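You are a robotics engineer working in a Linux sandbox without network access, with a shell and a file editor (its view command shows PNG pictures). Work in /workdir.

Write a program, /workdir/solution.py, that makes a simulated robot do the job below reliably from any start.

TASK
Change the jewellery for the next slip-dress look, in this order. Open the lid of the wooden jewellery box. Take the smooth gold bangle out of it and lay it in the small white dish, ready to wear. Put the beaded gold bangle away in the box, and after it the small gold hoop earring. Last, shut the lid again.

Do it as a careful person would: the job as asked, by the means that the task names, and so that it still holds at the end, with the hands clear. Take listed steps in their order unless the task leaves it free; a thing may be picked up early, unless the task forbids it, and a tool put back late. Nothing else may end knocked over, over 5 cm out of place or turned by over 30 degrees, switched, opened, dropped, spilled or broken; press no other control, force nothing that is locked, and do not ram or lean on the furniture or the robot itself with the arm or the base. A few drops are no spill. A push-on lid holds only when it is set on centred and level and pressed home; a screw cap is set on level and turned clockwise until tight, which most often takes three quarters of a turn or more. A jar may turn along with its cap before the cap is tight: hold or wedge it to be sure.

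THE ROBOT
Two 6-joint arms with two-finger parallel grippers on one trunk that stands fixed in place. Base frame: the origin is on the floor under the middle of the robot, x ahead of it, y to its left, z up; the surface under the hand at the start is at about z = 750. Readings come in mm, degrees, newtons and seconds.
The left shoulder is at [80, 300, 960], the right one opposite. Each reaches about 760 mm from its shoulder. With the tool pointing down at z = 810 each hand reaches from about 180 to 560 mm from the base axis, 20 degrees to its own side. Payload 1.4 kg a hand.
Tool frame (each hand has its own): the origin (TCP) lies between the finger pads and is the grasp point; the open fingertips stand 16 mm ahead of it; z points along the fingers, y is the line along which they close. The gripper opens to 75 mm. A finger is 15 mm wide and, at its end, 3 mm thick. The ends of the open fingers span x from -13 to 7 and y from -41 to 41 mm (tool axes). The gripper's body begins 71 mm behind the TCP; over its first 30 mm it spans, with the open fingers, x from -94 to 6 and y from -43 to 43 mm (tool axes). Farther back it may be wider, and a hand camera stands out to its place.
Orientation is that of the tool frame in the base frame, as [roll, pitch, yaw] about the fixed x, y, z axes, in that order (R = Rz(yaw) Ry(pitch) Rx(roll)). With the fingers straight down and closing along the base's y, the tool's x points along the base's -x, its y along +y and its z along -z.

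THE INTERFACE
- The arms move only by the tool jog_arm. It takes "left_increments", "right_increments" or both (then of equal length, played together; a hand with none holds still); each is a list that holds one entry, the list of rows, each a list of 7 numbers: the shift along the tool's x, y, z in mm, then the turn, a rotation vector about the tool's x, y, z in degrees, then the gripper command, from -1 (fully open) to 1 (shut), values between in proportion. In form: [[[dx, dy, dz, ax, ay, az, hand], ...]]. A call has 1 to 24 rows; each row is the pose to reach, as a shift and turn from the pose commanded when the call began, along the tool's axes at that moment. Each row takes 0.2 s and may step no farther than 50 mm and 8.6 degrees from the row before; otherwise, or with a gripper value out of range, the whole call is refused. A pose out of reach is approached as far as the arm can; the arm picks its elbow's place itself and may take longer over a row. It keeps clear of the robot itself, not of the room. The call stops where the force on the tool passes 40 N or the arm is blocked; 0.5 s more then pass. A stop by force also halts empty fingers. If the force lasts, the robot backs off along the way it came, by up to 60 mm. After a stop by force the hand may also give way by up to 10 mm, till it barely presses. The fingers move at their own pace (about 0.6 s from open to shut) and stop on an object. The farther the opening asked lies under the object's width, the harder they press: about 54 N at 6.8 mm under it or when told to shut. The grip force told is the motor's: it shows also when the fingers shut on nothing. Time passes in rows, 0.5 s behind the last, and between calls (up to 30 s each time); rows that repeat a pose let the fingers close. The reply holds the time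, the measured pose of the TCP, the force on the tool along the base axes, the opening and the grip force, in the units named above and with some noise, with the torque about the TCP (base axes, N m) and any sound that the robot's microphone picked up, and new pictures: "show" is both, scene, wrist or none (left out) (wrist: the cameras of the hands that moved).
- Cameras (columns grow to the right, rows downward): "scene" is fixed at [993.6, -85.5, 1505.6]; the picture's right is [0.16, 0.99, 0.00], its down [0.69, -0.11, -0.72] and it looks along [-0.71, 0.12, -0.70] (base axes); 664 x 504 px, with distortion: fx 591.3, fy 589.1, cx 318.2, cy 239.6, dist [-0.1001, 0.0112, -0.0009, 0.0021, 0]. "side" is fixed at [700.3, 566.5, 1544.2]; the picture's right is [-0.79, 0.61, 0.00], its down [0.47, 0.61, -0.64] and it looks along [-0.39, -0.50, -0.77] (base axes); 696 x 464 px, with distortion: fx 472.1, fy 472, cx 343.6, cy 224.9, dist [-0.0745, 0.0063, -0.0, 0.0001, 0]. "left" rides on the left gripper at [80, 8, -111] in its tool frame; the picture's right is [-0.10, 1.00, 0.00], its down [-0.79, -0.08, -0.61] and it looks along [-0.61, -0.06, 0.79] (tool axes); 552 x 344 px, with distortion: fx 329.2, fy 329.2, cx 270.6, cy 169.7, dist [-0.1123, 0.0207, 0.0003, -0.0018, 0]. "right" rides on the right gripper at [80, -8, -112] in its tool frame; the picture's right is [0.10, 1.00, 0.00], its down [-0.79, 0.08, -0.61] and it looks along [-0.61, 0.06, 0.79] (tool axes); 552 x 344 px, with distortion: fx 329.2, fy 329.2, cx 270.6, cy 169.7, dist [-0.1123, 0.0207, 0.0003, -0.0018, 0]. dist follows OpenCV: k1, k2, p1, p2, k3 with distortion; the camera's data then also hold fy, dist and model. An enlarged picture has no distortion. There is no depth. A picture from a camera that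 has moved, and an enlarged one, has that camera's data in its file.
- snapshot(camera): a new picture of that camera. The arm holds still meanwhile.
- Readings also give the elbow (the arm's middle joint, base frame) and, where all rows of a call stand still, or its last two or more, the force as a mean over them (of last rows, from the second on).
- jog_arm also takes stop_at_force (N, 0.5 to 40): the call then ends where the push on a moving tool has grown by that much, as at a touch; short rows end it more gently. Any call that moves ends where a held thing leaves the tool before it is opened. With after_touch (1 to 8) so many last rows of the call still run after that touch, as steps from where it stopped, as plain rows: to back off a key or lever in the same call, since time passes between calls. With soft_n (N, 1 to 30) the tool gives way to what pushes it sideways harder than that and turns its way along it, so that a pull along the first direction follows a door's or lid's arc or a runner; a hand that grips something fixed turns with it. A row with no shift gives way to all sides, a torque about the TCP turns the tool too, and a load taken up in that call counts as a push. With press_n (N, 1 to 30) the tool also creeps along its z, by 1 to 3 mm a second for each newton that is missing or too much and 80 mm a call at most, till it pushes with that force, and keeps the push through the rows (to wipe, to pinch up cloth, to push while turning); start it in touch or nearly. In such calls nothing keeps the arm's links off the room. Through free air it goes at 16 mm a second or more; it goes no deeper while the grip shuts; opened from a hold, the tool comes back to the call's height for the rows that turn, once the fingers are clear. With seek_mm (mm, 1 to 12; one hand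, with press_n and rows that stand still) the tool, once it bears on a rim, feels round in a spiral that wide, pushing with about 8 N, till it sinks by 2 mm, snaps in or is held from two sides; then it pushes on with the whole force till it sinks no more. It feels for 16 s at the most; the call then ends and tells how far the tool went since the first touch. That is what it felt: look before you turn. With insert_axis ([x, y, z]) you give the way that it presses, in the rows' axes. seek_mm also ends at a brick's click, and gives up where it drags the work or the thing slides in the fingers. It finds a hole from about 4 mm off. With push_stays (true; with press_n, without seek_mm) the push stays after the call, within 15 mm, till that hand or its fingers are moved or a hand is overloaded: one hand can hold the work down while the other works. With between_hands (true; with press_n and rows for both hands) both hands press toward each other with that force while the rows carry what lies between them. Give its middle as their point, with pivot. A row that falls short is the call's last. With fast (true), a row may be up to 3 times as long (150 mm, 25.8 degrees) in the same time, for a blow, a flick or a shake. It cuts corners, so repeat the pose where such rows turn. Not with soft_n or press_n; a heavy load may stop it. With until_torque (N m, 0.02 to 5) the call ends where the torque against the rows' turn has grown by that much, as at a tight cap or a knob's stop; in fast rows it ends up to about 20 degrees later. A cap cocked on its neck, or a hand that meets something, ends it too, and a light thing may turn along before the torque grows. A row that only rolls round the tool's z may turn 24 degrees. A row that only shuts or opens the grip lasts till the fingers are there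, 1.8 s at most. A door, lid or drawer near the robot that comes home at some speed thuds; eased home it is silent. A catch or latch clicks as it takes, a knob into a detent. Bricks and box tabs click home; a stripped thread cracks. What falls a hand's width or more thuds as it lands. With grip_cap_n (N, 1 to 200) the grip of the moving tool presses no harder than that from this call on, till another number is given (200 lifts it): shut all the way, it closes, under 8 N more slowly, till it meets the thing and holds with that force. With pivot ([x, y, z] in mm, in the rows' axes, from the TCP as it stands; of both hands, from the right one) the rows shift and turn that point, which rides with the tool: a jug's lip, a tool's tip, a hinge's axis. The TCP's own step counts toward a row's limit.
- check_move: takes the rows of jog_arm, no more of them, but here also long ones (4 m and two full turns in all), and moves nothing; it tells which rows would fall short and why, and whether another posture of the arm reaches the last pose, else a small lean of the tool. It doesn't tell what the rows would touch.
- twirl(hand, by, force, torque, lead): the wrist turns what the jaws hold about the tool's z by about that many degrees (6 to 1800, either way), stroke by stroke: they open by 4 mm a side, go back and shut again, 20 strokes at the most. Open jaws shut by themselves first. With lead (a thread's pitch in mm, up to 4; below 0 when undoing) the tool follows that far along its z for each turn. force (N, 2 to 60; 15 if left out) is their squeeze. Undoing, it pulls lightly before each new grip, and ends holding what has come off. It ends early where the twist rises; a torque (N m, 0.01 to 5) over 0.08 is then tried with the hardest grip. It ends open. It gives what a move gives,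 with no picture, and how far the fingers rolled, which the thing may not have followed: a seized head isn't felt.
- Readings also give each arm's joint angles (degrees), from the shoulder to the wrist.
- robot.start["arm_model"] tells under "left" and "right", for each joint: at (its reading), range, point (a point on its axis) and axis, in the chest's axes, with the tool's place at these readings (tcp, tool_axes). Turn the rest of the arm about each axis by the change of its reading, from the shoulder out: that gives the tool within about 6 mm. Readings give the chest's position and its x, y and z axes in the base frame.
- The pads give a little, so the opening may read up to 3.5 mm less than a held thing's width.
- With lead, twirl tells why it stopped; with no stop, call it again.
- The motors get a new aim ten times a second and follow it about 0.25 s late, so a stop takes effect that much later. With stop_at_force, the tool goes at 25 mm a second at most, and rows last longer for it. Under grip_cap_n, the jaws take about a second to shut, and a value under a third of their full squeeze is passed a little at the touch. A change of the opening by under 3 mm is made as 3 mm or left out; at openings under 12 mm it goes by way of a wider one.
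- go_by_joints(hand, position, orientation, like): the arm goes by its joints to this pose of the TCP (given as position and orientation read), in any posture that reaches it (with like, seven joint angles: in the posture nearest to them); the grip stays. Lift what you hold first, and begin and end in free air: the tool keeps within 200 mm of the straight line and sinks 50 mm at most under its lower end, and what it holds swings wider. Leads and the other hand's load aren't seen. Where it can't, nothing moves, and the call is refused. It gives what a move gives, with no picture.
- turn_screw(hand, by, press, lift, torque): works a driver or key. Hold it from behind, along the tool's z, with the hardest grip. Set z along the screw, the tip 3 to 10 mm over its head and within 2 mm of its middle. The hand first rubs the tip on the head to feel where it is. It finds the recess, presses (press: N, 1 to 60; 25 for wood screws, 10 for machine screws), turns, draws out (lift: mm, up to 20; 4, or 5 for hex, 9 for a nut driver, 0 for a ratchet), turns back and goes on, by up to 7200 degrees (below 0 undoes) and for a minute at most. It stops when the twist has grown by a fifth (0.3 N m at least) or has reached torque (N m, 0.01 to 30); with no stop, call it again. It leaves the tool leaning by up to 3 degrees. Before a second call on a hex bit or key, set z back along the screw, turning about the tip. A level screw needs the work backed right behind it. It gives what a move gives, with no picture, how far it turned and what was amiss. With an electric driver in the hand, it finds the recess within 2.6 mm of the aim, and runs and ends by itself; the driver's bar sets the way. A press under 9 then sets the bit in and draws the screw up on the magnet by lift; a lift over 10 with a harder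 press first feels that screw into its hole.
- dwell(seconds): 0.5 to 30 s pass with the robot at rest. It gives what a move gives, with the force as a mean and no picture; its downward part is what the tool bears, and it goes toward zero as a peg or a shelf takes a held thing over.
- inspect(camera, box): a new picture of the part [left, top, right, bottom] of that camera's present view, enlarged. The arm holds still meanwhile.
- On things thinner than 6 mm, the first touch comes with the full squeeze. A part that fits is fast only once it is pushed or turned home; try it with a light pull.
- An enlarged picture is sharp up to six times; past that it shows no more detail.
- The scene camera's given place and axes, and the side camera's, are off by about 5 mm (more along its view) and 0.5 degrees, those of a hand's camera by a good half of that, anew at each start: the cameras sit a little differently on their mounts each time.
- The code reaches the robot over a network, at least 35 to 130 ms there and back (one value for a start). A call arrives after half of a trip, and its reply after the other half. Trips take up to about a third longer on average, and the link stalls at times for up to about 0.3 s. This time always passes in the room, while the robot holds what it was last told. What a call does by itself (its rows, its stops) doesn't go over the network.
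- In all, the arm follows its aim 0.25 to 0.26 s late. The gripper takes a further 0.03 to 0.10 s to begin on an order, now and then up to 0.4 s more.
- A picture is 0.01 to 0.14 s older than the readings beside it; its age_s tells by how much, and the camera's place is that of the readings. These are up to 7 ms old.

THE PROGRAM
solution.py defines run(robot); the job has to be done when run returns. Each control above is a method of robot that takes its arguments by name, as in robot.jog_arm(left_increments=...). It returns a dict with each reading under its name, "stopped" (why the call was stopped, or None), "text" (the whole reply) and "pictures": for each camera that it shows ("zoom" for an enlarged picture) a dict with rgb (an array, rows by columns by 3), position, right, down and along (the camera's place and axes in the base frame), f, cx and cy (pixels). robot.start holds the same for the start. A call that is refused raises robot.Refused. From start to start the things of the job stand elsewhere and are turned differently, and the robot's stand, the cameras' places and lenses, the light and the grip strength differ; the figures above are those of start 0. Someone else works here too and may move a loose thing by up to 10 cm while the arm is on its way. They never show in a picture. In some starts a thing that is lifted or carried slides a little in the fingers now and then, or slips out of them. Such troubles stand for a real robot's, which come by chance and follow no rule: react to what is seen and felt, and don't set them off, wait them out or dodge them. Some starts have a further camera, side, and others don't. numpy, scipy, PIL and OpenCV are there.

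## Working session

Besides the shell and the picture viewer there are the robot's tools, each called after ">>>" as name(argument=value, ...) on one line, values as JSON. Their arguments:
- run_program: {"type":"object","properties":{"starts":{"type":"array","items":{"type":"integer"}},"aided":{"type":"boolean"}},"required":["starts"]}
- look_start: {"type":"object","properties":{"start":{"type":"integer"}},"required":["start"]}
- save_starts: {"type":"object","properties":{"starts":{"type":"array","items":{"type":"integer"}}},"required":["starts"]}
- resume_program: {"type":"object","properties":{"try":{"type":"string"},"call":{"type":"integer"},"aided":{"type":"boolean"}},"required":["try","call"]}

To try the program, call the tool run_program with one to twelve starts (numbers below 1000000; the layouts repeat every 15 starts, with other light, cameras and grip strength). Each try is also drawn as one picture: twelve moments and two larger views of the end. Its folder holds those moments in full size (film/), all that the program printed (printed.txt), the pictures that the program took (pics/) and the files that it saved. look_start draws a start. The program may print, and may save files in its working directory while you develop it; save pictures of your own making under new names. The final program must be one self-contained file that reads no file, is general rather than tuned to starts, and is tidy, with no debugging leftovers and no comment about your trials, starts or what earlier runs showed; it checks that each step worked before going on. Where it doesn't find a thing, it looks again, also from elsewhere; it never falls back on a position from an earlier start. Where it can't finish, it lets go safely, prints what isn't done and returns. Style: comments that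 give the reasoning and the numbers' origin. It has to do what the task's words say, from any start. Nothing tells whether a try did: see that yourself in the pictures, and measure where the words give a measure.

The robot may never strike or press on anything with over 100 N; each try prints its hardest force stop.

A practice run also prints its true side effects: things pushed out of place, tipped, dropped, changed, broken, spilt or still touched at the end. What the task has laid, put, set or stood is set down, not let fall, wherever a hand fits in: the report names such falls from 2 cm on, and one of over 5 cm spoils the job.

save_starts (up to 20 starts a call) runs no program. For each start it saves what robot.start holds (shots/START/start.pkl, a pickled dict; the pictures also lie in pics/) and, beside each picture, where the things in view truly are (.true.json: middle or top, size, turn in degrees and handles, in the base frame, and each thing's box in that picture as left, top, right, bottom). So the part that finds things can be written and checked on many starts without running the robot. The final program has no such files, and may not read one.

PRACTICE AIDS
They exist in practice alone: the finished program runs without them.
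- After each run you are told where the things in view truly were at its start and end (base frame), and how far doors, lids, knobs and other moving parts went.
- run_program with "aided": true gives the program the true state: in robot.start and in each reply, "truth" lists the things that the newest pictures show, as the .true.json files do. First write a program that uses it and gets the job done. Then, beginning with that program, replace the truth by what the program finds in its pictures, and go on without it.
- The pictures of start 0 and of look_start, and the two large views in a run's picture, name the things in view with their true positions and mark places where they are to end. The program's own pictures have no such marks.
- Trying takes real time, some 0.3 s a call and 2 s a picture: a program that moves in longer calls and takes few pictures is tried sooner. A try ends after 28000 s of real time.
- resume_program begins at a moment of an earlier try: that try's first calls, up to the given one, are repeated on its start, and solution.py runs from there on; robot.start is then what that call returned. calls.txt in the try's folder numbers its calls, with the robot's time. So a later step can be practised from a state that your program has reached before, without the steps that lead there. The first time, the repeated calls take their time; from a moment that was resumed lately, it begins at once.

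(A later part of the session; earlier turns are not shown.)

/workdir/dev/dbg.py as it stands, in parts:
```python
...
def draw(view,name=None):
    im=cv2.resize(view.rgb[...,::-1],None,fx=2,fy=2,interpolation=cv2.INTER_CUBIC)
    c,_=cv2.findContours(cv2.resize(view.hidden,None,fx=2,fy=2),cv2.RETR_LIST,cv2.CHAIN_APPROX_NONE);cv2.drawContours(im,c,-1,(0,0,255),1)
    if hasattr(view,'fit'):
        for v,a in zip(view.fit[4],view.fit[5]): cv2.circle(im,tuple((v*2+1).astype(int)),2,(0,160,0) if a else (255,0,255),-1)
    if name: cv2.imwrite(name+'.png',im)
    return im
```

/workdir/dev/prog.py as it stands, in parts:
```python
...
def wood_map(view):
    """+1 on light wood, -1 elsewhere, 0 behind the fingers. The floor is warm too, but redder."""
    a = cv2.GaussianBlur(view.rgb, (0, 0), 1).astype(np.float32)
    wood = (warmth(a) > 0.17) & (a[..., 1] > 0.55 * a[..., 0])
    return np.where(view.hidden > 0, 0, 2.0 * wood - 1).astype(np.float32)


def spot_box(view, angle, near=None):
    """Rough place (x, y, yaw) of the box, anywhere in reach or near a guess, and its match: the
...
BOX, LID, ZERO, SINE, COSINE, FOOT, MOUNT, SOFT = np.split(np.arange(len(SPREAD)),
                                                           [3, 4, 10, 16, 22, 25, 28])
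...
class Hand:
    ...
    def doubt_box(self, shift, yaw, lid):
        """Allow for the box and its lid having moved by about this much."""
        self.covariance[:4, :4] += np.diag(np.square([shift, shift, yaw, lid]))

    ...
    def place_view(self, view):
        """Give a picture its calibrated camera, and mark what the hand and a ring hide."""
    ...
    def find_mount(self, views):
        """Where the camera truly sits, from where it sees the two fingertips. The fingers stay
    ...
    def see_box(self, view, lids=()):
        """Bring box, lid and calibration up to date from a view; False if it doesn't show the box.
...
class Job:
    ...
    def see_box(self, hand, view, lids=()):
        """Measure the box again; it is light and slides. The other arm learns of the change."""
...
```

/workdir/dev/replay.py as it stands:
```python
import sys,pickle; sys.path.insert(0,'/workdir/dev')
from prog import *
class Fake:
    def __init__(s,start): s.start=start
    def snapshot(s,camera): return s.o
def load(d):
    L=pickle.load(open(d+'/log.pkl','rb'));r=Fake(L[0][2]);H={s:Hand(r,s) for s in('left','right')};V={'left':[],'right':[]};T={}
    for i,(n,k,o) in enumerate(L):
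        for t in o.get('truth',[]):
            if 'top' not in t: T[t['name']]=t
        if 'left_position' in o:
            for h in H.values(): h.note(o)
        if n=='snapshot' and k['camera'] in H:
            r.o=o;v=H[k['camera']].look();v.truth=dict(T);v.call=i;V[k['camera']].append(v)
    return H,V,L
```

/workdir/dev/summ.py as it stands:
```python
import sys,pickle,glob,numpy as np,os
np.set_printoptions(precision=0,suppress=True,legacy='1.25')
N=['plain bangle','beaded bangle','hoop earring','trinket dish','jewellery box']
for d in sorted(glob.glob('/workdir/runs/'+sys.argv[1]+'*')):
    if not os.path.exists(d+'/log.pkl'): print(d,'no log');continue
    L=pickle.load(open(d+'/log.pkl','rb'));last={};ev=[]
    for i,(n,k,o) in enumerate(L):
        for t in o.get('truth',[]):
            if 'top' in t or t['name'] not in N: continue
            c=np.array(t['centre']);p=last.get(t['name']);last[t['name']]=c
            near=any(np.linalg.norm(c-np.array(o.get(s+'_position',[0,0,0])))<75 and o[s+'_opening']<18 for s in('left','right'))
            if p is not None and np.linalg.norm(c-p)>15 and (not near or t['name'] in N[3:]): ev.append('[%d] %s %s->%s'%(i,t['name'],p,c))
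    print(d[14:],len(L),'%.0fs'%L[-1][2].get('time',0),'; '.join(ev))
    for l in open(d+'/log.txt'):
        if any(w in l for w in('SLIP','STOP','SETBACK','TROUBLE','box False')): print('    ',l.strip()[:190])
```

>>> run_program(starts=[7,24,26,101,2033,40417,555555,718], aided=true)

```text
start 7: the program ran to its end; ended at 324 s after 167 calls; force stops 0; side effects: none; picture: runs/019_start7/film.png
truly, at the start (base frame, mm): jewellery box lid middle [479.0, -60.0, 804.0], turned to -0.0 degrees (shut 0.0, open 105.0); trinket dish top [522.0, 150.0, 754.0], turned 154.0 degrees; beaded bangle middle [445.0, 343.0, 755.0], turned -54.0 degrees; hoop earring middle [589.0, -160.0, 752.0], turned 29.0 degrees; notebook cover middle [440.0, -423.0, 757.0], turned to 0.0 degrees (shut 178.0, open 0.0); trinket dish middle [522.0, 150.0, 759.0], turned 154.0 degrees; green pen middle [463.0, -514.0, 763.0], turned -1.0 degrees; ribbon marker middle [305.0, -496.0, 733.0]; jewellery box middle [480.0, -60.0, 775.0], turned 0.0 degrees; open notebook middle [440.0, -575.0, 755.0], turned 0.0 degrees; scented candle middle [718.0, 297.0, 806.0], turned -40.0 degrees; soft leather tie belt middle [757.0, -362.0, 768.0], its own corners [[744.0, -378.0, 779.0], [769.0, -347.0, 776.0], [762.0, -343.0, 754.0], [737.0, -373.0, 754.0]], 8% lying open; scented candle middle [762.0, 392.0, 806.0], turned 0.0 degrees; round tray middle [775.0, 338.0, 757.0], turned 0.0 degrees; spiral notepad middle [713.0, 84.0, 754.0], turned -55.0 degrees; scented candle middle [815.0, 318.0, 800.0], turned -75.0 degrees
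truly, at the end (base frame, mm): jewellery box lid middle [477.0, -59.0, 804.0], turned to -0.0 degrees (shut 0.0, open 105.0); plain bangle middle [520.0, 154.0, 759.0], turned -40.0 degrees; trinket dish top [523.0, 153.0, 754.0], turned 155.0 degrees; beaded bangle middle [473.0, -36.0, 761.0], turned -70.0 degrees; jewellery box top [478.0, -59.0, 756.0], turned 1.0 degrees; hoop earring middle [482.0, -99.0, 758.0], turned 102.0 degrees; notebook cover middle [440.0, -423.0, 757.0], turned to 0.0 degrees (shut 178.0, open 0.0); ribbon marker middle [305.0, -496.0, 733.0]; trinket dish middle [523.0, 153.0, 759.0], turned 155.0 degrees; green pen middle [463.0, -514.0, 763.0], turned -1.0 degrees; jewellery box middle [478.0, -59.0, 775.0], turned 1.0 degrees; open notebook middle [440.0, -575.0, 755.0], turned 0.0 degrees; scented candle middle [718.0, 297.0, 806.0], turned -40.0 degrees; scented candle middle [762.0, 392.0, 806.0], turned 0.0 degrees
truly, parts that move: jewellery box lid turns from 0 (shut) to 105 (open) degrees: -0 at the start, -0 to 105 on the way, -0 at the end; notebook cover turns from 178 (shut) to 0 (open) degrees: 0 at the start, 0 to 0 on the way, 0 at the end

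start 24: the program ran to its end; ended at 426 s after 269 calls; force stops 0; side effects: none; picture: runs/019_start24/film.png
truly, at the start (base frame, mm): jewellery box lid middle [479.0, -60.0, 804.0], turned to -0.0 degrees (shut 0.0, open 105.0); trinket dish top [396.0, 135.0, 754.0], turned -134.0 degrees; beaded bangle middle [446.0, 346.0, 755.0], turned 146.0 degrees; hoop earring middle [499.0, -218.0, 752.0], turned 155.0 degrees; notebook cover middle [440.0, -423.0, 757.0], turned to 0.0 degrees (shut 178.0, open 0.0); trinket dish middle [396.0, 135.0, 759.0], turned -134.0 degrees; green pen middle [463.0, -514.0, 763.0], turned -1.0 degrees; ribbon marker middle [305.0, -496.0, 733.0]; jewellery box middle [480.0, -60.0, 775.0], turned 0.0 degrees; open notebook middle [440.0, -575.0, 755.0], turned 0.0 degrees; scented candle middle [718.0, 297.0, 806.0], turned -40.0 degrees; scented candle middle [762.0, 392.0, 806.0], turned 0.0 degrees; round tray middle [775.0, 338.0, 757.0], turned 0.0 degrees; spiral notepad middle [713.0, 84.0, 754.0], turned -55.0 degrees; scented candle middle [815.0, 318.0, 800.0], turned -75.0 degrees
truly, at the end (base frame, mm): jewellery box lid middle [562.0, -56.0, 858.0], turned to 105.0 degrees (shut 0.0, open 105.0); plain bangle middle [392.0, 134.0, 759.0], turned -4.0 degrees; trinket dish top [396.0, 135.0, 754.0], turned -134.0 degrees; beaded bangle middle [477.0, -36.0, 761.0], turned 138.0 degrees; jewellery box top [483.0, -58.0, 756.0], turned 1.0 degrees; hoop earring middle [504.0, -235.0, 752.0], turned 164.0 degrees; notebook cover middle [440.0, -423.0, 757.0], turned to 0.0 degrees (shut 178.0, open 0.0); trinket dish middle [396.0, 135.0, 759.0], turned -134.0 degrees; ribbon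 marker middle [305.0, -496.0, 733.0]; green pen middle [463.0, -514.0, 763.0], turned -1.0 degrees; jewellery box middle [483.0, -58.0, 775.0], turned 1.0 degrees; open notebook middle [440.0, -575.0, 755.0], turned 0.0 degrees; scented candle middle [718.0, 297.0, 806.0], turned -40.0 degrees
truly, parts that move: jewellery box lid turns from 0 (shut) to 105 (open) degrees: -0 at the start, -0 to 105 on the way, 105 at the end; notebook cover turns from 178 (shut) to 0 (open) degrees: 0 at the start, 0 to 0 on the way, 0 at the end
Trying again: the place for the earring has moved
Trying again: the place for the earring has moved
Trying again: the place for the earring has moved
Trying again: the place for the earring has moved
Trying again: the place for the earring has moved
Trying again: the place for the earring has moved
Trying again: the place for the earring has moved
Trying again: the place for the earring has moved
Trying again: the place for the earring has moved
Not done, as the earring won't go into its place: put the earring in the box; shut the lid.

start 26: the program ran to its end; ended at 221 s after 130 calls; force stops 0; side effects: none; picture: runs/019_start26/film.png
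truly, at the start (base frame, mm): jewellery box lid middle [429.0, -10.0, 804.0], turned to -0.0 degrees (shut 0.0, open 105.0); trinket dish top [314.0, 191.0, 754.0], turned -8.0 degrees; beaded bangle middle [420.0, 398.0, 755.0], turned 91.0 degrees; hoop earring middle [496.0, -159.0, 752.0], turned 110.0 degrees; notebook cover middle [390.0, -373.0, 757.0], turned to 0.0 degrees (shut 178.0, open 0.0); trinket dish middle [314.0, 191.0, 759.0], turned -8.0 degrees; green pen middle [413.0, -464.0, 763.0], turned -1.0 degrees; open notebook middle [390.0, -525.0, 755.0], turned 0.0 degrees; ribbon marker middle [255.0, -446.0, 733.0]; scented candle middle [668.0, 347.0, 806.0], turned -40.0 degrees; jewellery box middle [430.0, -10.0, 775.0], turned 0.0 degrees; soft leather tie belt middle [707.0, -312.0, 768.0], its own corners [[694.0, -328.0, 779.0], [719.0, -297.0, 776.0], [712.0, -293.0, 754.0], [687.0, -323.0, 754.0]], 8% lying open; spiral notepad middle [663.0, 134.0, 754.0], turned -55.0 degrees; scented candle middle [712.0, 442.0, 806.0], turned 0.0 degrees; round tray middle [725.0, 388.0, 757.0], turned 0.0 degrees; scented candle middle [765.0, 368.0, 800.0], turned -75.0 degrees
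truly, at the end (base frame, mm): jewellery box lid middle [530.0, -5.0, 860.0], turned to 101.6 degrees (shut 0.0, open 105.0); plain bangle middle [306.0, 187.0, 760.0], turned 0.0 degrees; trinket dish top [312.0, 187.0, 754.0], turned -8.0 degrees; beaded bangle middle [449.0, 16.0, 761.0], turned 68.0 degrees; jewellery box top [454.0, -5.0, 756.0], turned 0.0 degrees; hoop earring middle [497.0, -160.0, 752.0], turned 107.0 degrees; notebook cover middle [390.0, -373.0, 757.0], turned to 0.0 degrees (shut 178.0, open 0.0); trinket dish middle [312.0, 187.0, 759.0], turned -8.0 degrees; green pen middle [413.0, -464.0, 763.0], turned -1.0 degrees; ribbon marker middle [255.0, -446.0, 733.0]; open notebook middle [390.0, -525.0, 755.0], turned 0.0 degrees; jewellery box middle [454.0, -5.0, 775.0], turned 0.0 degrees; scented candle middle [668.0, 347.0, 806.0], turned -40.0 degrees; soft leather tie belt middle [707.0, -312.0, 768.0], its own corners [[694.0, -328.0, 779.0], [719.0, -297.0, 776.0], [712.0, -293.0, 754.0], [687.0, -323.0, 754.0]], 8% lying open; spiral notepad middle [663.0, 134.0, 754.0], turned -55.0 degrees; scented candle middle [712.0, 442.0, 806.0], turned 0.0 degrees
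truly, parts that move: jewellery box lid turns from 0 (shut) to 105 (open) degrees: -0 at the start, -0 to 101.6 on the way, 101.6 at the end; notebook cover turns from 178 (shut) to 0 (open) degrees: 0 at the start, 0 to 0 on the way, 0 at the end
Trying again: the place for the earring has moved
Trying again: the right arm finds no free way
Trying again: the right arm finds no free way
Trying again: the right arm finds no free way
Trying again: the right arm finds no free way
Trying again: the right arm finds no free way
Trying again: the right arm finds no free way
Trying again: the right arm finds no free way
Trying again: the right arm finds no free way
Not done, as the earring won't go into its place: put the earring in the box; shut the lid.

start 101: the program ran to its end; ended at 244 s after 137 calls; force stops 0; side effects: none; picture: runs/019_start101/film.png
truly, at the start (base frame, mm): jewellery box lid middle [429.0, -10.0, 804.0], turned to -0.0 degrees (shut 0.0, open 105.0); trinket dish top [314.0, 191.0, 754.0], turned -8.0 degrees; beaded bangle middle [420.0, 398.0, 755.0], turned 91.0 degrees; hoop earring middle [496.0, -159.0, 752.0], turned 110.0 degrees; notebook cover middle [390.0, -373.0, 757.0], turned to 0.0 degrees (shut 178.0, open 0.0); trinket dish middle [314.0, 191.0, 759.0], turned -8.0 degrees; green pen middle [413.0, -464.0, 763.0], turned -1.0 degrees; open notebook middle [390.0, -525.0, 755.0], turned 0.0 degrees; ribbon marker middle [255.0, -446.0, 733.0]; scented candle middle [668.0, 347.0, 806.0], turned -40.0 degrees; jewellery box middle [430.0, -10.0, 775.0], turned 0.0 degrees; soft leather tie belt middle [707.0, -312.0, 768.0], its own corners [[694.0, -328.0, 779.0], [719.0, -297.0, 776.0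], [712.0, -293.0, 754.0], [687.0, -323.0, 754.0]], 8% lying open; spiral notepad middle [663.0, 134.0, 754.0], turned -55.0 degrees; scented candle middle [712.0, 442.0, 806.0], turned 0.0 degrees; round tray middle [725.0, 388.0, 757.0], turned 0.0 degrees; scented candle middle [765.0, 368.0, 800.0], turned -75.0 degrees
truly, at the end (base frame, mm): jewellery box lid middle [431.0, -9.0, 804.0], turned to -0.0 degrees (shut 0.0, open 105.0); plain bangle middle [306.0, 190.0, 759.0], turned -1.0 degrees; trinket dish top [312.0, 188.0, 754.0], turned -8.0 degrees; beaded bangle middle [426.0, 16.0, 761.0], turned 59.0 degrees; jewellery box top [432.0, -9.0, 756.0], turned 0.0 degrees; hoop earring middle [422.0, -58.0, 758.0], turned -165.0 degrees; notebook cover middle [390.0, -373.0, 757.0], turned to 0.0 degrees (shut 178.0, open 0.0); trinket dish middle [312.0, 188.0, 759.0], turned -8.0 degrees; green pen middle [413.0, -464.0, 763.0], turned -1.0 degrees; ribbon marker middle [255.0, -446.0, 733.0]; open notebook middle [390.0, -525.0, 755.0], turned 0.0 degrees; jewellery box middle [432.0, -9.0, 775.0], turned 0.0 degrees; scented candle middle [668.0, 347.0, 806.0], turned -40.0 degrees; soft leather tie belt middle [707.0, -312.0, 768.0], its own corners [[694.0, -328.0, 779.0], [719.0, -297.0, 776.0], [712.0, -293.0, 754.0], [687.0, -323.0, 754.0]], 8% lying open; spiral notepad middle [663.0, 134.0, 754.0], turned -55.0 degrees; scented candle middle [712.0, 442.0, 806.0], turned 0.0 degrees
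truly, parts that move: jewellery box lid turns from 0 (shut) to 105 (open) degrees: -0 at the start, -0 to 105 on the way, -0 at the end; notebook cover turns from 178 (shut) to 0 (open) degrees: 0 at the start, 0 to 0 on the way, 0 at the end

start 2033: the program ran to its end; ended at 246 s after 141 calls; force stops 0; side effects: none; picture: runs/019_start2033/film.png
truly, at the start (base frame, mm): jewellery box lid middle [479.0, -10.0, 804.0], turned to -0.0 degrees (shut 0.0, open 105.0); trinket dish top [407.0, 155.0, 754.0], turned -149.0 degrees; beaded bangle middle [565.0, 342.0, 755.0], turned -55.0 degrees; hoop earring middle [589.0, -186.0, 752.0], turned 22.0 degrees; notebook cover middle [440.0, -373.0, 757.0], turned to 0.0 degrees (shut 178.0, open 0.0); trinket dish middle [407.0, 155.0, 759.0], turned -149.0 degrees; green pen middle [463.0, -464.0, 763.0], turned -1.0 degrees; ribbon marker middle [305.0, -446.0, 733.0]; open notebook middle [440.0, -525.0, 755.0], turned 0.0 degrees; jewellery box middle [480.0, -10.0, 775.0], turned 0.0 degrees; scented candle middle [718.0, 347.0, 806.0], turned -40.0 degrees; soft leather tie belt middle [757.0, -312.0, 768.0], its own corners [[744.0, -328.0, 779.0], [769.0, -297.0, 776.0], [762.0, -293.0, 754.0], [737.0, -323.0, 754.0]], 8% lying open; spiral notepad middle [713.0, 134.0, 754.0], turned -55.0 degrees; scented candle middle [762.0, 442.0, 806.0], turned 0.0 degrees; round tray middle [775.0, 388.0, 757.0], turned 0.0 degrees; scented candle middle [815.0, 368.0, 800.0], turned -75.0 degrees
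truly, at the end (base frame, mm): jewellery box lid middle [484.0, -8.0, 804.0], turned to -0.0 degrees (shut 0.0, open 105.0); plain bangle middle [403.0, 155.0, 759.0], turned 0.0 degrees; trinket dish top [406.0, 153.0, 754.0], turned -149.0 degrees; beaded bangle middle [476.0, 15.0, 761.0], turned -70.0 degrees; jewellery box top [485.0, -8.0, 756.0], turned 1.0 degrees; hoop earring middle [477.0, -59.0, 758.0], turned 153.0 degrees; notebook cover middle [440.0, -373.0, 757.0], turned to 0.0 degrees (shut 178.0, open 0.0); ribbon marker middle [305.0, -446.0, 733.0]; trinket dish middle [406.0, 153.0, 759.0], turned -149.0 degrees; green pen middle [463.0, -464.0, 763.0], turned -1.0 degrees; open notebook middle [440.0, -525.0, 755.0], turned 0.0 degrees; jewellery box middle [485.0, -8.0, 775.0], turned 1.0 degrees; scented candle middle [718.0, 347.0, 806.0], turned -40.0 degrees; soft leather tie belt middle [757.0, -312.0, 768.0], its own corners [[744.0, -328.0, 779.0], [769.0, -297.0, 776.0], [762.0, -293.0, 754.0], [737.0, -323.0, 754.0]], 8% lying open
truly, parts that move: jewellery box lid turns from 0 (shut) to 105 (open) degrees: -0 at the start, -0 to 105 on the way, -0 at the end; notebook cover turns from 178 (shut) to 0 (open) degrees: 0 at the start, 0 to 0 on the way, 0 at the end

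start 40417: the program ran to its end; ended at 271 s after 150 calls; force stops 0; side effects: none; picture: runs/019_start40417/film.png
truly, at the start (base frame, mm): jewellery box lid middle [479.0, -60.0, 804.0], turned to -0.0 degrees (shut 0.0, open 105.0); trinket dish top [522.0, 150.0, 754.0], turned 154.0 degrees; beaded bangle middle [445.0, 343.0, 755.0], turned -54.0 degrees; hoop earring middle [589.0, -160.0, 752.0], turned 29.0 degrees; notebook cover middle [440.0, -423.0, 757.0], turned to 0.0 degrees (shut 178.0, open 0.0); trinket dish middle [522.0, 150.0, 759.0], turned 154.0 degrees; green pen middle [463.0, -514.0, 763.0], turned -1.0 degrees; ribbon marker middle [305.0, -496.0, 733.0]; jewellery box middle [480.0, -60.0, 775.0], turned 0.0 degrees; open notebook middle [440.0, -575.0, 755.0], turned 0.0 degrees; scented candle middle [718.0, 297.0, 806.0], turned -40.0 degrees; soft leather tie belt middle [757.0, -362.0, 768.0], its own corners [[744.0, -378.0, 779.0], [769.0, -347.0, 776.0], [762.0, -343.0, 754.0], [737.0, -373.0, 754.0]], 8% lying open; scented candle middle [762.0, 392.0, 806.0], turned 0.0 degrees; round tray middle [775.0, 338.0, 757.0], turned 0.0 degrees; spiral notepad middle [713.0, 84.0, 754.0], turned -55.0 degrees; scented candle middle [815.0, 318.0, 800.0], turned -75.0 degrees
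truly, at the end (base frame, mm): jewellery box lid middle [563.0, -57.0, 859.0], turned to 103.4 degrees (shut 0.0, open 105.0); plain bangle middle [522.0, 157.0, 758.0], turned 0.0 degrees; trinket dish top [522.0, 155.0, 754.0], turned 151.0 degrees; beaded bangle middle [477.0, -36.0, 761.0], turned -77.0 degrees; jewellery box top [485.0, -58.0, 756.0], turned 1.0 degrees; hoop earring middle [634.0, -192.0, 752.0], turned -4.0 degrees; jewellery box middle [485.0, -58.0, 775.0], turned 1.0 degrees; soft leather tie belt middle [757.0, -362.0, 768.0], its own corners [[744.0, -378.0, 779.0], [769.0, -347.0, 776.0], [762.0, -343.0, 754.0], [737.0, -373.0, 754.0]], 8% lying open; trinket dish middle [522.0, 155.0, 759.0], turned 151.0 degrees; spiral notepad middle [713.0, 84.0, 754.0], turned -55.0 degrees; notebook cover middle [440.0, -423.0, 757.0], turned to 0.0 degrees (shut 178.0, open 0.0); green pen middle [463.0, -514.0, 763.0], turned -1.0 degrees; old swing tag middle [780.0, -530.0, 750.0], turned 15.0 degrees; scented candle middle [718.0, 297.0, 806.0], turned -40.0 degrees; spare wooden hanger middle [951.0, -460.0, 754.0], turned 90.0 degrees; open notebook middle [440.0, -575.0, 755.0], turned 0.0 degrees
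truly, parts that move: jewellery box lid turns from 0 (shut) to 105 (open) degrees: -0 at the start, -0 to 103.4 on the way, 103.4 at the end; notebook cover turns from 178 (shut) to 0 (open) degrees: 0 at the start, 0 to 0 on the way, 0 at the end
Trying again: the right arm finds no free way
Trying again: the right arm finds no free way
Trying again: the right arm finds no free way
Trying again: the right arm finds no free way
Trying again: the right arm finds no free way
Trying again: the right arm finds no free way
Trying again: the right arm finds no free way
Trying again: the right arm finds no free way
Trying again: the right arm finds no free way
Not done, as the earring won't go into its place: put the earring in the box; shut the lid.
Not home yet: the right arm finds no free way
Not home yet: the right arm finds no free way
Not home yet: the right arm finds no free way

start 555555: the program ran to its end; ended at 251 s after 146 calls; force stops 0; side effects: none; picture: runs/019_start555555/film.png
truly, at the start (base frame, mm): jewellery box lid middle [479.0, -60.0, 804.0], turned to -0.0 degrees (shut 0.0, open 105.0); trinket dish top [350.0, 90.0, 754.0], turned -174.0 degrees; beaded bangle middle [414.0, 343.0, 755.0], turned -42.0 degrees; hoop earring middle [511.0, -277.0, 752.0], turned -162.0 degrees; notebook cover middle [440.0, -423.0, 757.0], turned to 0.0 degrees (shut 178.0, open 0.0); green pen middle [463.0, -514.0, 763.0], turned -1.0 degrees; trinket dish middle [350.0, 90.0, 759.0], turned -174.0 degrees; ribbon marker middle [305.0, -496.0, 733.0]; jewellery box middle [480.0, -60.0, 775.0], turned 0.0 degrees; open notebook middle [440.0, -575.0, 755.0], turned 0.0 degrees; scented candle middle [718.0, 297.0,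 806.0], turned -40.0 degrees; soft leather tie belt middle [757.0, -362.0, 768.0], its own corners [[744.0, -378.0, 779.0], [769.0, -347.0, 776.0], [762.0, -343.0, 754.0], [737.0, -373.0, 754.0]], 8% lying open; scented candle middle [762.0, 392.0, 806.0], turned 0.0 degrees; round tray middle [775.0, 338.0, 757.0], turned 0.0 degrees; spiral notepad middle [713.0, 84.0, 754.0], turned -55.0 degrees; scented candle middle [815.0, 318.0, 800.0], turned -75.0 degrees
truly, at the end (base frame, mm): jewellery box lid middle [480.0, -58.0, 804.0], turned to -0.0 degrees (shut 0.0, open 105.0); plain bangle middle [345.0, 93.0, 759.0], turned -14.0 degrees; trinket dish top [350.0, 90.0, 754.0], turned -174.0 degrees; beaded bangle middle [476.0, -33.0, 761.0], turned -56.0 degrees; jewellery box top [481.0, -58.0, 756.0], turned 3.0 degrees; hoop earring middle [476.0, -100.0, 758.0], turned -154.0 degrees; notebook cover middle [440.0, -423.0, 757.0], turned to 0.0 degrees (shut 178.0, open 0.0); trinket dish middle [350.0, 90.0, 759.0], turned -174.0 degrees; ribbon marker middle [305.0, -496.0, 733.0]; green pen middle [463.0, -514.0, 763.0], turned -1.0 degrees; jewellery box middle [481.0, -58.0, 775.0], turned 3.0 degrees; open notebook middle [440.0, -575.0, 755.0], turned 0.0 degrees; scented candle middle [718.0, 297.0, 806.0], turned -40.0 degrees; scented candle middle [762.0, 392.0, 806.0], turned 0.0 degrees
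truly, parts that move: jewellery box lid turns from 0 (shut) to 105 (open) degrees: -0 at the start, -0 to 105 on the way, -0 at the end; notebook cover turns from 178 (shut) to 0 (open) degrees: 0 at the start, 0 to 0 on the way, 0 at the end

start 718: the program ran to its end; ended at 239 s after 140 calls; force stops 0; side effects: none; picture: runs/019_start718/film.png
truly, at the start (base frame, mm): jewellery box lid middle [479.0, -60.0, 804.0], turned to -0.0 degrees (shut 0.0, open 105.0); trinket dish top [513.0, 130.0, 754.0], turned 6.0 degrees; beaded bangle middle [341.0, 330.0, 755.0], turned -20.0 degrees; hoop earring middle [597.0, -218.0, 752.0], turned -63.0 degrees; notebook cover middle [440.0, -423.0, 757.0], turned to 0.0 degrees (shut 178.0, open 0.0); trinket dish middle [513.0, 130.0, 759.0], turned 6.0 degrees; green pen middle [463.0, -514.0, 763.0], turned -1.0 degrees; ribbon marker middle [305.0, -496.0, 733.0]; jewellery box middle [480.0, -60.0, 775.0], turned 0.0 degrees; open notebook middle [440.0, -575.0, 755.0], turned 0.0 degrees; scented candle middle [718.0, 297.0, 806.0], turned -40.0 degrees; soft leather tie belt middle [757.0, -362.0, 768.0], its own corners [[744.0, -378.0, 779.0], [769.0, -347.0, 776.0], [762.0, -343.0, 754.0], [737.0, -373.0, 754.0]], 8% lying open; scented candle middle [762.0, 392.0, 806.0], turned 0.0 degrees; round tray middle [775.0, 338.0, 757.0], turned 0.0 degrees; spiral notepad middle [713.0, 84.0, 754.0], turned -55.0 degrees; scented candle middle [815.0, 318.0, 800.0], turned -75.0 degrees
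truly, at the end (base frame, mm): jewellery box lid middle [478.0, -58.0, 804.0], turned to -0.0 degrees (shut 0.0, open 105.0); plain bangle middle [511.0, 128.0, 760.0], turned 1.0 degrees; trinket dish top [512.0, 128.0, 754.0], turned 6.0 degrees; beaded bangle middle [470.0, -36.0, 761.0], turned -32.0 degrees; jewellery box top [479.0, -58.0, 756.0], turned 1.0 degrees; hoop earring middle [464.0, -102.0, 758.0], turned -93.0 degrees; notebook cover middle [440.0, -423.0, 757.0], turned to 0.0 degrees (shut 178.0, open 0.0); ribbon marker middle [305.0, -496.0, 733.0]; trinket dish middle [512.0, 128.0, 759.0], turned 6.0 degrees; green pen middle [463.0, -514.0, 763.0], turned -1.0 degrees; jewellery box middle [479.0, -58.0, 775.0], turned 1.0 degrees; open notebook middle [440.0, -575.0, 755.0], turned 0.0 degrees; scented candle middle [718.0, 297.0, 806.0], turned -40.0 degrees; scented candle middle [762.0, 392.0, 806.0], turned 0.0 degrees
truly, parts that move: jewellery box lid turns from 0 (shut) to 105 (open) degrees: -0 at the start, -0 to 105 on the way, -0 at the end; notebook cover turns from 178 (shut) to 0 (open) degrees: 0 at the start, 0 to 0 on the way, 0 at the end
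```

```bash
cd /workdir; python dev/summ.py 019 | cut -c1-260| awk '!/SETBACK/ || n++<40'; echo; grep -v "   match" runs/019_start26/log.txt | cut -c1-220| head -70
```

```text
019_start101 138 244s 
019_start2033 142 246s 
019_start24 270 426s 
     [107] SETBACK the place for the earring has moved
     [128] SETBACK the place for the earring has moved
     [148] SETBACK the place for the earring has moved
     [168] SETBACK the place for the earring has moved
     [187] SETBACK the place for the earring has moved
     [205] SETBACK the place for the earring has moved
     [223] SETBACK the place for the earring has moved
     [242] SETBACK the place for the earring has moved
     [260] SETBACK the place for the earring has moved
     [260] TROUBLE the earring won't go into its place
019_start26 131 221s [44] jewellery box [431.  -9. 775.]->[454.  -5. 775.]
     [49]    box False [429.8  -5.1  -0.2 106.2] [0. 0. 0. 0.] (0.1044776119402985, 143, 67) 101.4
     [51]    box False [429.8  -5.1  -0.2 106.2] [0. 0. 0. 0.] (0.22058823529411764, 157, 68) 101.4
     [53]    box False [429.8  -5.1  -0.2 106.2] [0. 0. 0. 0.] (0.0375, 150, 70) 101.4
     [118] SETBACK the place for the earring has moved
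     [129] SETBACK the right arm finds no free way
     [129] SETBACK the right arm finds no free way
     [129] SETBACK the right arm finds no free way
     [129] SETBACK the right arm finds no free way
     [129] SETBACK the right arm finds no free way
     [129] SETBACK the right arm finds no free way
     [129] SETBACK the right arm finds no free way
     [129] SETBACK the right arm finds no free way
     [129] TROUBLE the earring won't go into its place
019_start40417 151 271s 
     [140] SETBACK the right arm finds no free way
     [150] SETBACK the right arm finds no free way
     [150] SETBACK the right arm finds no free way
     [150] SETBACK the right arm finds no free way
     [150] SETBACK the right arm finds no free way
     [150] SETBACK the right arm finds no free way
     [150] SETBACK the right arm finds no free way
     [150] SETBACK the right arm finds no free way
     [150] SETBACK the right arm finds no free way
     [150] TROUBLE the earring won't go into its place
019_start555555 147 251s 
019_start7 168 324s 
019_start718 141 239s 

[13] cal left 6 [ 0.9 -0.5  0.5] [450.1 -14.    0.1   0.   -0.   -1.2  -2.   -3.1   0.1   0.8] ['0.94', '0.95', '0.93', '0.95', '0.83', '0.97']
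[26] cal right 6 [-0.1  4.2  0.4] [428.9  -6.4  -0.3   0.   -0.   -0.8  -1.3   1.1   0.2   0.6] ['0.94', '0.85', '0.93', '0.96', '0.94', '0.98']
[30] plan right earring [('17.0', -57, 0, 0, -1), ('8.4', 18, 0, 0, 1), ('15.6', -57, 5, 0, -1), ('9.3', 18, 5, 0, 1), ('17.9', -57, 10, 0, -1), ('10.1', 18, 10, 0, 1)]
[34] plan left beaded bangle [('11.0', 15, 5, 0, 1), ('9.9', 15, 10, 0, 1), ('9.5', 15, 15, 0, 1), ('9.1', 15, 20, 0, 1), ('10.0', 15, 25, 0, 1), ('11.1', 15, 30, 0, 1)]
[38]    box True [429.8  -5.1  -0.2   0.3] [0.9 1.3 0.1 0.3] (0.40397350993377484, 151, 84) -0.0
[42] tab 29.8
[44] swung 29.7 [106.2]
[49]    box False [429.8  -5.1  -0.2 106.2] [0. 0. 0. 0.] (0.1044776119402985, 143, 67) 101.4
[51]    box False [429.8  -5.1  -0.2 106.2] [0. 0. 0. 0.] (0.22058823529411764, 157, 68) 101.4
[53]    box False [429.8  -5.1  -0.2 106.2] [0. 0. 0. 0.] (0.0375, 150, 70) 101.4
[55]    box True [448.5  -1.9  -0.4 104.1] [18.7  3.2 -0.3 -2.1] (0.865546218487395, 175, 56) 101.4
[61]    box True [473.7 -10.   -0.2 103. ] [ 4.  -0.5 -0.2 -1.1] (0.9765625, 128, 22) 101.4
[61] off inf
[61] plan left smooth bangle [('17.2', 38, 10, 0, -1), ('13.8', -37, 10, 0, 1), ('17.4', 23, 15, 0, -1), ('13.1', -37, 15, 0, 1), ('10.9', 8, 20, 0, -1), ('9.9', -22, 20, 0, 1)]
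[64]   hover [-1.2  1.2  0. ] 0.80 0.75
[67]   down [-0.9  1.  -0.1] [ 0.3  0.4 -0.7  0.  -0.1  0.1] ([453.0, -5.0, 759.0], 0.0, 0)
[68]   width 4.9 [ 2.1 -1.2 -0.6 -0.3 -0.4  0.1] ([452.0, -10.0, 759.0], 0.0, 0)
[69]   lifted 4.9 ([448.0, -6.0, 814.0], 0.0, 2)
[71]   in hand 0.65 [-2.8 -0.1 -4. ]
[75]   placed [-0.2 -0.4  0.8  0.1  0.2 -0.1] 4.9 ([308.0, 190.0, 763.0], 0.0, 2)
[77]   released ([306.0, 187.0, 760.0], 0.0, 4)
[80] off -7.4682733256240885
[82] off 365.0974560161698
[82] plan left beaded bangle [('10.6', 15, 5, 0, 1), ('9.6', 15, 10, 0, 1), ('9.2', 15, 15, 0, 1), ('8.8', 15, 20, 0, 1), ('9.6', 15, 25, 0, 1), ('11.0', 15, 30, 0, 1)]
[85]   hover [ 6.  -1.8  0. ] 0.81 0.89
[90]   down [ 1.  -3.3  4.1] [ 0.7  0.6 -1.1 -0.  -0.2  0.2] ([420.0, 398.0, 755.0], 91.0, 0)
[91]   width 11.3 [ 0.8  1.8 -1.2  0.3 -0.2  0. ] ([422.0, 398.0, 756.0], 88.0, 0)
[92]   lifted 11.3 ([422.0, 396.0, 787.0], 88.0, 1)
[94]   in hand 0.58 [-1.8 -0.8 -7.4]
[94]    box True [474.4  -9.   -0.2 101.8] [ 0.7  1.1  0.  -1.2] (0.8918918918918919, 111, 23) 101.5
[100]   placed [ 1.1 -0.8  1.1 -0.2 -0.4  0. ] 11.3 ([449.0, 16.0, 763.0], 68.0, 1)
[102]   released ([449.0, 16.0, 761.0], 68.0, 0)
[105]    box True [475.3  -8.8  -0.1 102.1] [0.9 0.2 0.1 0.2] (0.9489795918367347, 98, 6) 101.6
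[105] off -19.739722894849535
[108] off 89.25014813780751
[108] plan right earring [('14.2', -57, 0, 0, -1), ('8.8', 18, 0, 0, 1), ('14.5', -57, 5, 0, -1), ('9.5', 3, 5, 0, 1), ('15.7', -57, 10, 0, -1), ('10.3', 3, 10, 0, 1)]
[111]   hover [ 0.6 -0.6  0. ] 0.76 0.81
[116]   down [ 0.3 -0.6  0.5] [ 2.3  1.4  0.   0.2 -0.6  0. ] ([496.0, -159.0, 752.0], 110.0, 0)
[117]   width 4.1 [ 3.4  0.8  0.2  0.2 -0.7 -0.1] ([499.0, -159.0, 752.0], 107.0, 1)
[118]   lifted 4.1 ([496.0, -160.0, 783.0], 107.0, 2)
[118] SETBACK the place for the earring has moved
[126]   placed [ 1.4  0.4  0.5  0.2 -0.2  0.2] 4.1 ([497.0, -160.0, 753.0], 107.0, 2)
[128]   released ([497.0, -160.0, 752.0], 107.0, 0)
[129] SETBACK the right arm finds no free way
[129] SETBACK the right arm finds no free way
[129] SETBACK the right arm finds no free way
[129] SETBACK the right arm finds no free way
[129] SETBACK the right arm finds no free way
[129] SETBACK the right arm finds no free way
[129] SETBACK the right arm finds no free way
[129] SETBACK the right arm finds no free way
[129] TROUBLE the earring won't go into its place
```

```bash
cd /workdir; grep -v "   match" runs/019_start24/log.txt | cut -c1-220| sed -n 30,62p; echo; grep -v "   match" runs/019_start40417/log.txt | cut -c1-220| sed -n '1,32p;55,80p'
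```

```text
[96]    box True [483.1 -56.7   0.8 105.6] [1.2 0.2 0.2 0.4] (1.0, 99, 5) 105.0
[96] off -19.62174664983678
[99] off 96.33092800817298
[99] plan right earring [('11.7', -19, 0, 0, -1), ('8.6', 11, 0, 0, 1), ('11.4', -19, 5, 0, -1), ('9.3', 11, 5, 0, 1), ('11.2', -19, 10, 0, -1), ('10.0', 11, 10, 0, 1)]
[102]   hover [ 2.4 -1.2  0. ] 0.81 0.58
[105]   down [ 1.4 -1.2  0.9] [-1.1  0.  -0.8 -0.   0.2  0.1] ([499.0, -218.0, 752.0], 155.0, 0)
[106]   width 5.6 [-0.6 -0.  -1.   0.1  0.3  0. ] ([498.0, -219.0, 752.0], 159.0, 0)
[107]   lifted 5.6 ([497.0, -219.0, 780.0], 158.0, 0)
[107] SETBACK the place for the earring has moved
[114]   placed [ 0.2 -0.4  0.9 -0.  -0.2  0.2] 5.6 ([499.0, -220.0, 753.0], 159.0, 0)
[116]   released ([499.0, -220.0, 752.0], 159.0, 0)
[119] off 98.19246140001388
[119] plan right earring [('11.7', -19, 0, 0, -1), ('8.6', 11, 0, 0, 1), ('11.4', -19, 5, 0, -1), ('9.3', 11, 5, 0, 1), ('11.0', -19, 10, 0, -1), ('10.0', 11, 10, 0, 1)]
[122]   hover [ 1.2 -2.4  0. ] 0.84 0.58
[126]   down [ 1.1 -1.9 -0.1] [-0.9 -0.2  0.2 -0.   0.2 -0.1] ([499.0, -220.0, 752.0], 159.0, 0)
[127]   width 5.6 [-0.2  0.4  0.1 -0.  -0.1 -0.2] ([499.0, -223.0, 752.0], 158.0, 0)
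[128]   lifted 5.6 ([498.0, -223.0, 781.0], 159.0, 1)
[128] SETBACK the place for the earring has moved
[133]   placed [ 0.   0.1  0.8 -0.  -0.2 -0.1] 5.6 ([499.0, -223.0, 753.0], 159.0, 0)
[135]   released ([499.0, -223.0, 752.0], 159.0, 0)
[138] off 101.56085779138704
[138] plan right earring [('11.7', -20, 0, 0, -1), ('8.6', 10, 0, 0, 1), ('11.4', -20, 5, 0, -1), ('9.3', 10, 5, 0, 1), ('11.0', -20, 10, 0, -1), ('10.0', 10, 10, 0, 1)]
[141]   hover [ 0.6 -1.2  0. ] 0.72 0.72
[146]   down [ 0.5 -1.  -0.1] [ 0.3  0.1 -0.   0.1 -0.1  0.1] ([499.0, -223.0, 752.0], 159.0, 0)
[147]   width 5.6 [ 0.8  0.3 -0.   0.1 -0.1  0.1] ([500.0, -224.0, 752.0], 159.0, 0)
[148]   lifted 5.6 ([500.0, -224.0, 785.0], 159.0, 1)
[148] SETBACK the place for the earring has moved
[154]   placed [ 1.   0.5  0.4 -0.2 -0.1  0. ] 5.6 ([500.0, -225.0, 752.0], 159.0, 1)
[156]   released ([500.0, -225.0, 752.0], 159.0, 0)
[159] off 103.13808576766633
[159] plan right earring [('11.7', -20, 0, 0, -1), ('8.6', 10, 0, 0, 1), ('11.4', -20, 5, 0, -1), ('9.3', 10, 5, 0, 1), ('11.0', -20, 10, 0, -1), ('10.0', 10, 10, 0, 1)]
[162]   hover [ 1.8 -2.4  0. ] 0.79 0.64
[166]   down [ 1.4 -2.   0.2] [-0.2 -0.5 -0.2  0.  -0.   0.1] ([500.0, -225.0, 752.0], 159.0, 0)

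[13] cal left 6 [-1.9 -1.2 -3.2] [464.8 -73.2  -0.7   0.   -0.   -1.3  -0.3   1.7  -3.3  -0.2] ['0.81', '0.95', '0.94', '0.95', '0.97', '0.84']
[26] cal right 6 [ 0.2  2.2 -0.2] [483.8 -58.7  -0.2   0.   -0.   -1.3  -1.1  -0.8  -0.5  -3. ] ['0.95', '0.95', '0.93', '0.99', '0.92', '0.93']
[30] plan right earring []
[30] plan left earring []
[37] plan right earring [('23.2', 30, 15, 0, -1), ('16.0', 0, 15, 0, 1), ('27.1', 75, 20, 0, -1), ('15.6', 15, 20, 0, 1), ('20.8', 75, 25, 0, -1), ('12.8', 45, 25, 0, 1)]
[37] plan right earring [('25.0', 58, 35, 0, -1)]
[37] plan left earring []
[37] plan left earring []
[37] plan right earring [('23.9', 30, 15, 0, -1), ('17.7', 0, 15, 0, 1), ('27.8', 75, 20, 0, -1), ('17.3', 15, 20, 0, 1), ('21.5', 75, 25, 0, -1), ('14.5', 45, 25, 0, 1)]
[37] plan right earring []
[37] plan left earring []
[37] plan left earring []
[37] plan right earring [('22.2', 30, 15, 0, -1), ('15.9', 0, 15, 0, 1), ('26.1', 75, 20, 0, -1), ('15.5', 15, 20, 0, 1), ('19.8', 75, 25, 0, -1), ('12.7', 45, 25, 0, 1)]
[37] plan right earring [('18.8', 26, 25, 0, -1), ('22.7', -4, 25, 0, 1), ('18.2', 41, 30, 0, -1), ('21.4', 41, 35, 0, -1)]
[40]   hover [-2.4 -1.2  0. ] 0.77 1.00
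[43]   down [-1.6 -0.4 -0.5] [-2.1 -1.1 -3.2  0.   0.6  0. ] ([589.0, -160.0, 752.0], 29.0, 0)
[44]   width 3.4 [-0.7  0.9 -3.   0.4  0.4  0.1] ([586.0, -163.0, 753.0], 48.0, 4)
[45]   lifted 3.4 ([584.0, -165.0, 784.0], 49.0, 4)
[53]   placed [-3.1 -0.4 -2.9 -0.1  0.8  0.1] 3.4 ([635.0, -191.0, 754.0], 0.0, 4)
[55]   released ([636.0, -191.0, 752.0], 0.0, 0)
[58] plan right earring [('17.3', 41, 25, 0, -1), ('18.7', 11, 25, 0, 1), ('19.0', 41, 30, 0, -1), ('22.3', 41, 35, 0, -1)]
[62] plan left beaded bangle [('10.5', 5, 10, 0, 1), ('10.1', 5, 15, 0, 1), ('9.8', 5, 20, 0, 1), ('9.8', 5, 25, 0, 1), ('11.1', 5, 30, 0, 1), ('12.9', 5, 35, 0, 1)]
[66]    box True [485.3 -58.5  -0.3   1. ] [ 1.5  0.2 -0.1  0.9] (0.9926470588235294, 136, 73) -0.0
[68] tab 29.6
[70] swung 29.6 [105.2]
[75]    box True [488.5 -57.1   0.7 104.4] [ 3.3  1.4  1.1 -0.7] (0.9896907216494846, 112, 15) 103.2
[80]    box True [471.1 -72.3   0.4 104.2] [ 1.6 -0.7  0.1 -0.2] (0.7540983606557377, 122, 20) 103.2
[80] off inf
[80] plan left smooth bangle [('16.2', 3, 15, 0, -1), ('10.3', 3, 20, 0, -1), ('10.5', 3, 25, 0, -1), ('10.6', -12, 25, 0, 1), ('11.2', 3, 30, 0, -1), ('11.5', 3, 30, 0, 1)]
[83]   hover [-3.6  1.8  0. ] 0.83 0.69
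[88]   down [-1.8  1.2 -1.3] [ 1.4 -0.4  0.8 -0.1 -0.3  0.1] ([485.0, -58.0, 759.0], 1.0, 0)
[89]   width 5.7 [ 2.8 -1.   1.4 -0.2 -0.7  0.2] ([494.0, -59.0, 759.0], 21.0, 0)
[140]   lifted 3.4 ([634.0, -193.0, 791.0], -4.0, 1)
[140] SETBACK the right arm finds no free way
[147]   placed [-0.6 -0.3 -0.8  0.  -0.   0. ] 3.4 ([634.0, -192.0, 752.0], -4.0, 0)
[149]   released ([634.0, -192.0, 752.0], -4.0, 0)
[150] SETBACK the right arm finds no free way
[150] SETBACK the right arm finds no free way
[150] SETBACK the right arm finds no free way
[150] SETBACK the right arm finds no free way
[150] SETBACK the right arm finds no free way
[150] SETBACK the right arm finds no free way
[150] SETBACK the right arm finds no free way
[150] SETBACK the right arm finds no free way
[150] TROUBLE the earring won't go into its place
```

```bash
cd /workdir; python - <<'E'
import pickle,numpy as np
np.set_printoptions(precision=1,suppress=True,linewidth=200)
for d,r in (('019_start26',range(36,48)),('019_start101',range(36,46))):
  L=pickle.load(open('runs/%s/log.pkl'%d,'rb'))
  for i in r:
    n,k,o=L[i]
    t={x['name']:x for x in o.get('truth',[]) if 'top' not in x}
    rows=k.get('right_increments',[[]])[0]
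    print(i,n,len(rows),o.get('time'),o.get('right_position'),o.get('right_orientation'),o.get('right_contact_force'),o.get('right_opening'),o.get('right_finger_force'),t.get('jewellery box',{}).get('centre'),t.get('jewellery box lid',{}).get('now'))
  print()
E
ls runs/019_start26/film runs/019_start26/pics | head -60
```

```text
36 jog_arm 3 56.9 [339.8, -302.7, 921.1] [-179.5, 0.3, -178.5] [2.9, -0.1, 0.5] 55.0 0.0 [430.0, -10.0, 775.0] -0.0
37 jog_arm 12 59.9 [334.3, -1.4, 844.7] [178.3, 38.6, 179.1] [-1.8, -3.6, 0.3] 55.0 0.1 [430.0, -10.0, 775.0] -0.0
38 snapshot 0 None None None None None None [430.0, -10.0, 775.0] -0.0
39 jog_arm 5 61.9 [354.2, 1.7, 821.7] [177.8, 39.4, 179.2] [-2.5, -1.9, 3.8] 55.0 0.2 [430.0, -10.0, 775.0] -0.0
40 jog_arm 2 62.9 [354.0, 1.5, 821.3] [178.0, 39.2, 179.4] [-3.5, -0.7, 3.4] 55.0 0.0 [430.0, -10.0, 775.0] -0.0
41 jog_arm 2 63.9 [354.0, 1.4, 820.7] [178.1, 39.2, 179.6] [-3.4, -3.2, 5.9] 54.9 0.1 [430.0, -10.0, 775.0] -0.0
42 jog_arm 8 67.8 [351.0, -6.4, 808.7] [179.6, 37.6, -179.6] [-0.9, 1.3, 0.8] 29.8 11.9 [431.0, -12.0, 775.0] -0.0
43 jog_arm 24 73.3 [498.4, -5.1, 938.5] [179.5, 36.4, -179.3] [-5.1, -3.7, -3.1] 29.7 11.0 [431.0, -9.0, 775.0] 97.1
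44 jog_arm 7 75.3 [527.2, -3.1, 937.4] [179.1, 39.0, 179.8] [-11.8, -6.8, -5.9] 29.7 11.0 [454.0, -5.0, 775.0] 100.2
45 jog_arm 3 76.7 [530.4, -1.0, 939.7] [178.4, 39.8, 179.3] [-3.7, -3.3, -1.8] 54.7 0.1 [454.0, -5.0, 775.0] 101.4
46 jog_arm 5 78.3 [511.1, -6.0, 972.1] [178.7, 41.0, 179.1] [4.6, 4.0, 0.6] 54.7 0.0 [454.0, -5.0, 775.0] 101.4
47 jog_arm 3 80.5 [511.6, -7.0, 971.4] [178.7, 41.0, 179.0] [0.3, -0.7, 0.0] 74.8 0.0 [454.0, -5.0, 775.0] 101.4

36 jog_arm 3 58.2 [343.2, -299.3, 918.8] [-179.9, 0.7, -178.3] [1.5, 0.5, 0.0] 55.0 0.1 [430.0, -10.0, 775.0] -0.0
37 jog_arm 12 61.3 [330.7, -3.5, 844.6] [177.9, 39.0, 179.3] [-1.1, -0.2, 1.9] 55.0 0.0 [430.0, -10.0, 775.0] -0.0
38 snapshot 0 None None None None None None [430.0, -10.0, 775.0] -0.0
39 jog_arm 5 63.2 [351.0, -2.2, 816.9] [178.5, 39.2, 179.5] [-1.8, -2.0, 1.8] 55.0 0.1 [430.0, -10.0, 775.0] -0.0
40 jog_arm 8 67.2 [352.0, -1.2, 816.7] [178.6, 39.3, 179.6] [-2.8, -3.7, 1.7] 29.8 12.8 [430.0, -9.0, 775.0] -0.0
41 jog_arm 24 72.8 [507.8, -6.2, 941.3] [179.1, 38.3, -179.8] [-4.0, -1.9, -0.9] 29.8 13.2 [431.0, -9.0, 775.0] 97.6
42 jog_arm 6 74.6 [523.9, -6.1, 938.3] [179.1, 39.0, -179.9] [-7.1, -4.8, -2.5] 29.8 12.3 [432.0, -9.0, 775.0] 104.0
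43 jog_arm 3 76.1 [530.1, -3.0, 941.4] [177.8, 40.6, 179.2] [-1.1, -0.4, -0.6] 54.8 0.1 [432.0, -9.0, 775.0] 104.0
44 jog_arm 5 77.7 [507.2, -8.0, 965.9] [178.8, 40.1, 178.8] [5.1, 3.3, 1.6] 54.8 0.0 [432.0, -9.0, 775.0] 104.0
45 jog_arm 3 80.0 [507.8, -8.9, 965.0] [178.8, 40.0, 178.8] [0.1, 0.3, 0.1] 74.8 0.1 [432.0, -9.0, 775.0] 104.0

runs/019_start26/film:
00_0s.png
01_11s.png
02_30s.png
03_48s.png
04_62s.png
05_78s.png
06_99s.png
07_115s.png
08_137s.png
09_165s.png
10_195s.png
11_221s.png

runs/019_start26/pics:
000_left.json
000_left.png
000_right.json
000_right.png
000_scene.json
000_scene.png
000_side.json
000_side.png
001_scene.json
001_scene.png
003_left.json
003_left.png
006_left.json
006_left.png
008_left.json
008_left.png
011_left.json
011_left.png
013_left.json
013_left.png
016_left.json
016_left.png
020_right.json
020_right.png
022_right.json
022_right.png
024_right.json
024_right.png
027_right.json
027_right.png
029_right.json
029_right.png
032_right.json
032_right.png
034_scene.json
034_scene.png
036_right.json
036_right.png
039_scene.json
039_scene.png
041_left.json
041_left.png
046_right.json
046_right.png
062_right.json
```

```bash
cd /workdir; cat > dev/t_moved.py <<'E'
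import sys; sys.path.insert(0,'/workdir/dev')
from replay import *
import dbg,time
H,V,L=load('runs/019_start26');h=H['right'];vs=V['right']
h.state[BOX]=(430,-10,0);h.find_mount(vs[:6])
for v in vs[:6]: h.see_box(h.place_view(v))
print(h.state[:4]);ims=[]
S,C=h.state.copy(),h.covariance.copy()
for v in vs:
    if v.call in(38,49,51,53,55):
        h.state,h.covariance=S.copy(),C.copy();h.state[LID]=106 if v.call>40 else 0;h.place_view(v)
        for lid in (106,90,0): print('  ',lid,spot_box(v,lid,h.state[BOX]))
        h.doubt_box(2,1,5)
        print(v.call,h.see_box(v,range(0,106,15) if v.call>40 else ()),h.state[:4],v.fit[:3])
        im=dbg.draw(v);w=cv2.resize(((wood_map(v)+1)*127).astype(np.uint8),None,fx=1,fy=1)
        ims.append(np.hstack([cv2.resize(im,None,fx=.5,fy=.5,interpolation=cv2.INTER_AREA),cv2.cvtColor(w,cv2.COLOR_GRAY2BGR)]))
cv2.imwrite('/tmp/m.png',np.vstack(ims))
E
python dev/t_moved.py
```

```text
[428.8  -6.3  -0.3   0. ]
   106 (array([385.3,  -8.1,  35.8]), 0.5755590200424194)
   90 (array([378.2, -27.2,  56. ]), 0.5898403525352478)
   0 (array([386.5,  -4.1,  27.7]), 0.9937117695808411)
38 True [429.6  -5.1  -0.2   0.4] (0.39072847682119205, 151, 83)
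   106 (array([431.5,  -6.1,  -2.2]), 0.5042683482170105)
   90 (array([431.7,  -5.3,  -1.8]), 0.48711612820625305)
   0 (array([414.3,  -4. ,  -2.2]), 0.8193787336349487)
49 False [428.8  -6.3  -0.3 106. ] (0.1044776119402985, 147, 67)
   106 (array([433.2,  -2.5,   0.4]), 0.5865762829780579)
   90 (array([434.1,  -4.3,   2.2]), 0.5625567436218262)
   0 (array([409.1,  -2.1,  -2.6]), 0.9121028184890747)
51 False [428.8  -6.3  -0.3 106. ] (0.23076923076923078, 156, 65)
   106 (array([436. ,  -7.2,  -4.7]), 0.5980249643325806)
   90 (array([436.4, -43.6,   2.3]), 0.4158317446708679)
   0 (array([420.8,  -8.5,  -1. ]), 0.649042546749115)
53 False [428.8  -6.3  -0.3 106. ] (0.16304347826086957, 162, 92)
   106 (array([432.3,  -1.1,  -1. ]), 0.8594712018966675)
   90 (array([432. ,  -2.3,  -0.2]), 0.7309874296188354)
   0 (array([403.5,  -1.1,  -0.9]), 0.907274067401886)
55 False [428.8  -6.3  -0.3 106. ] (0.12612612612612611, 205, 94)
```

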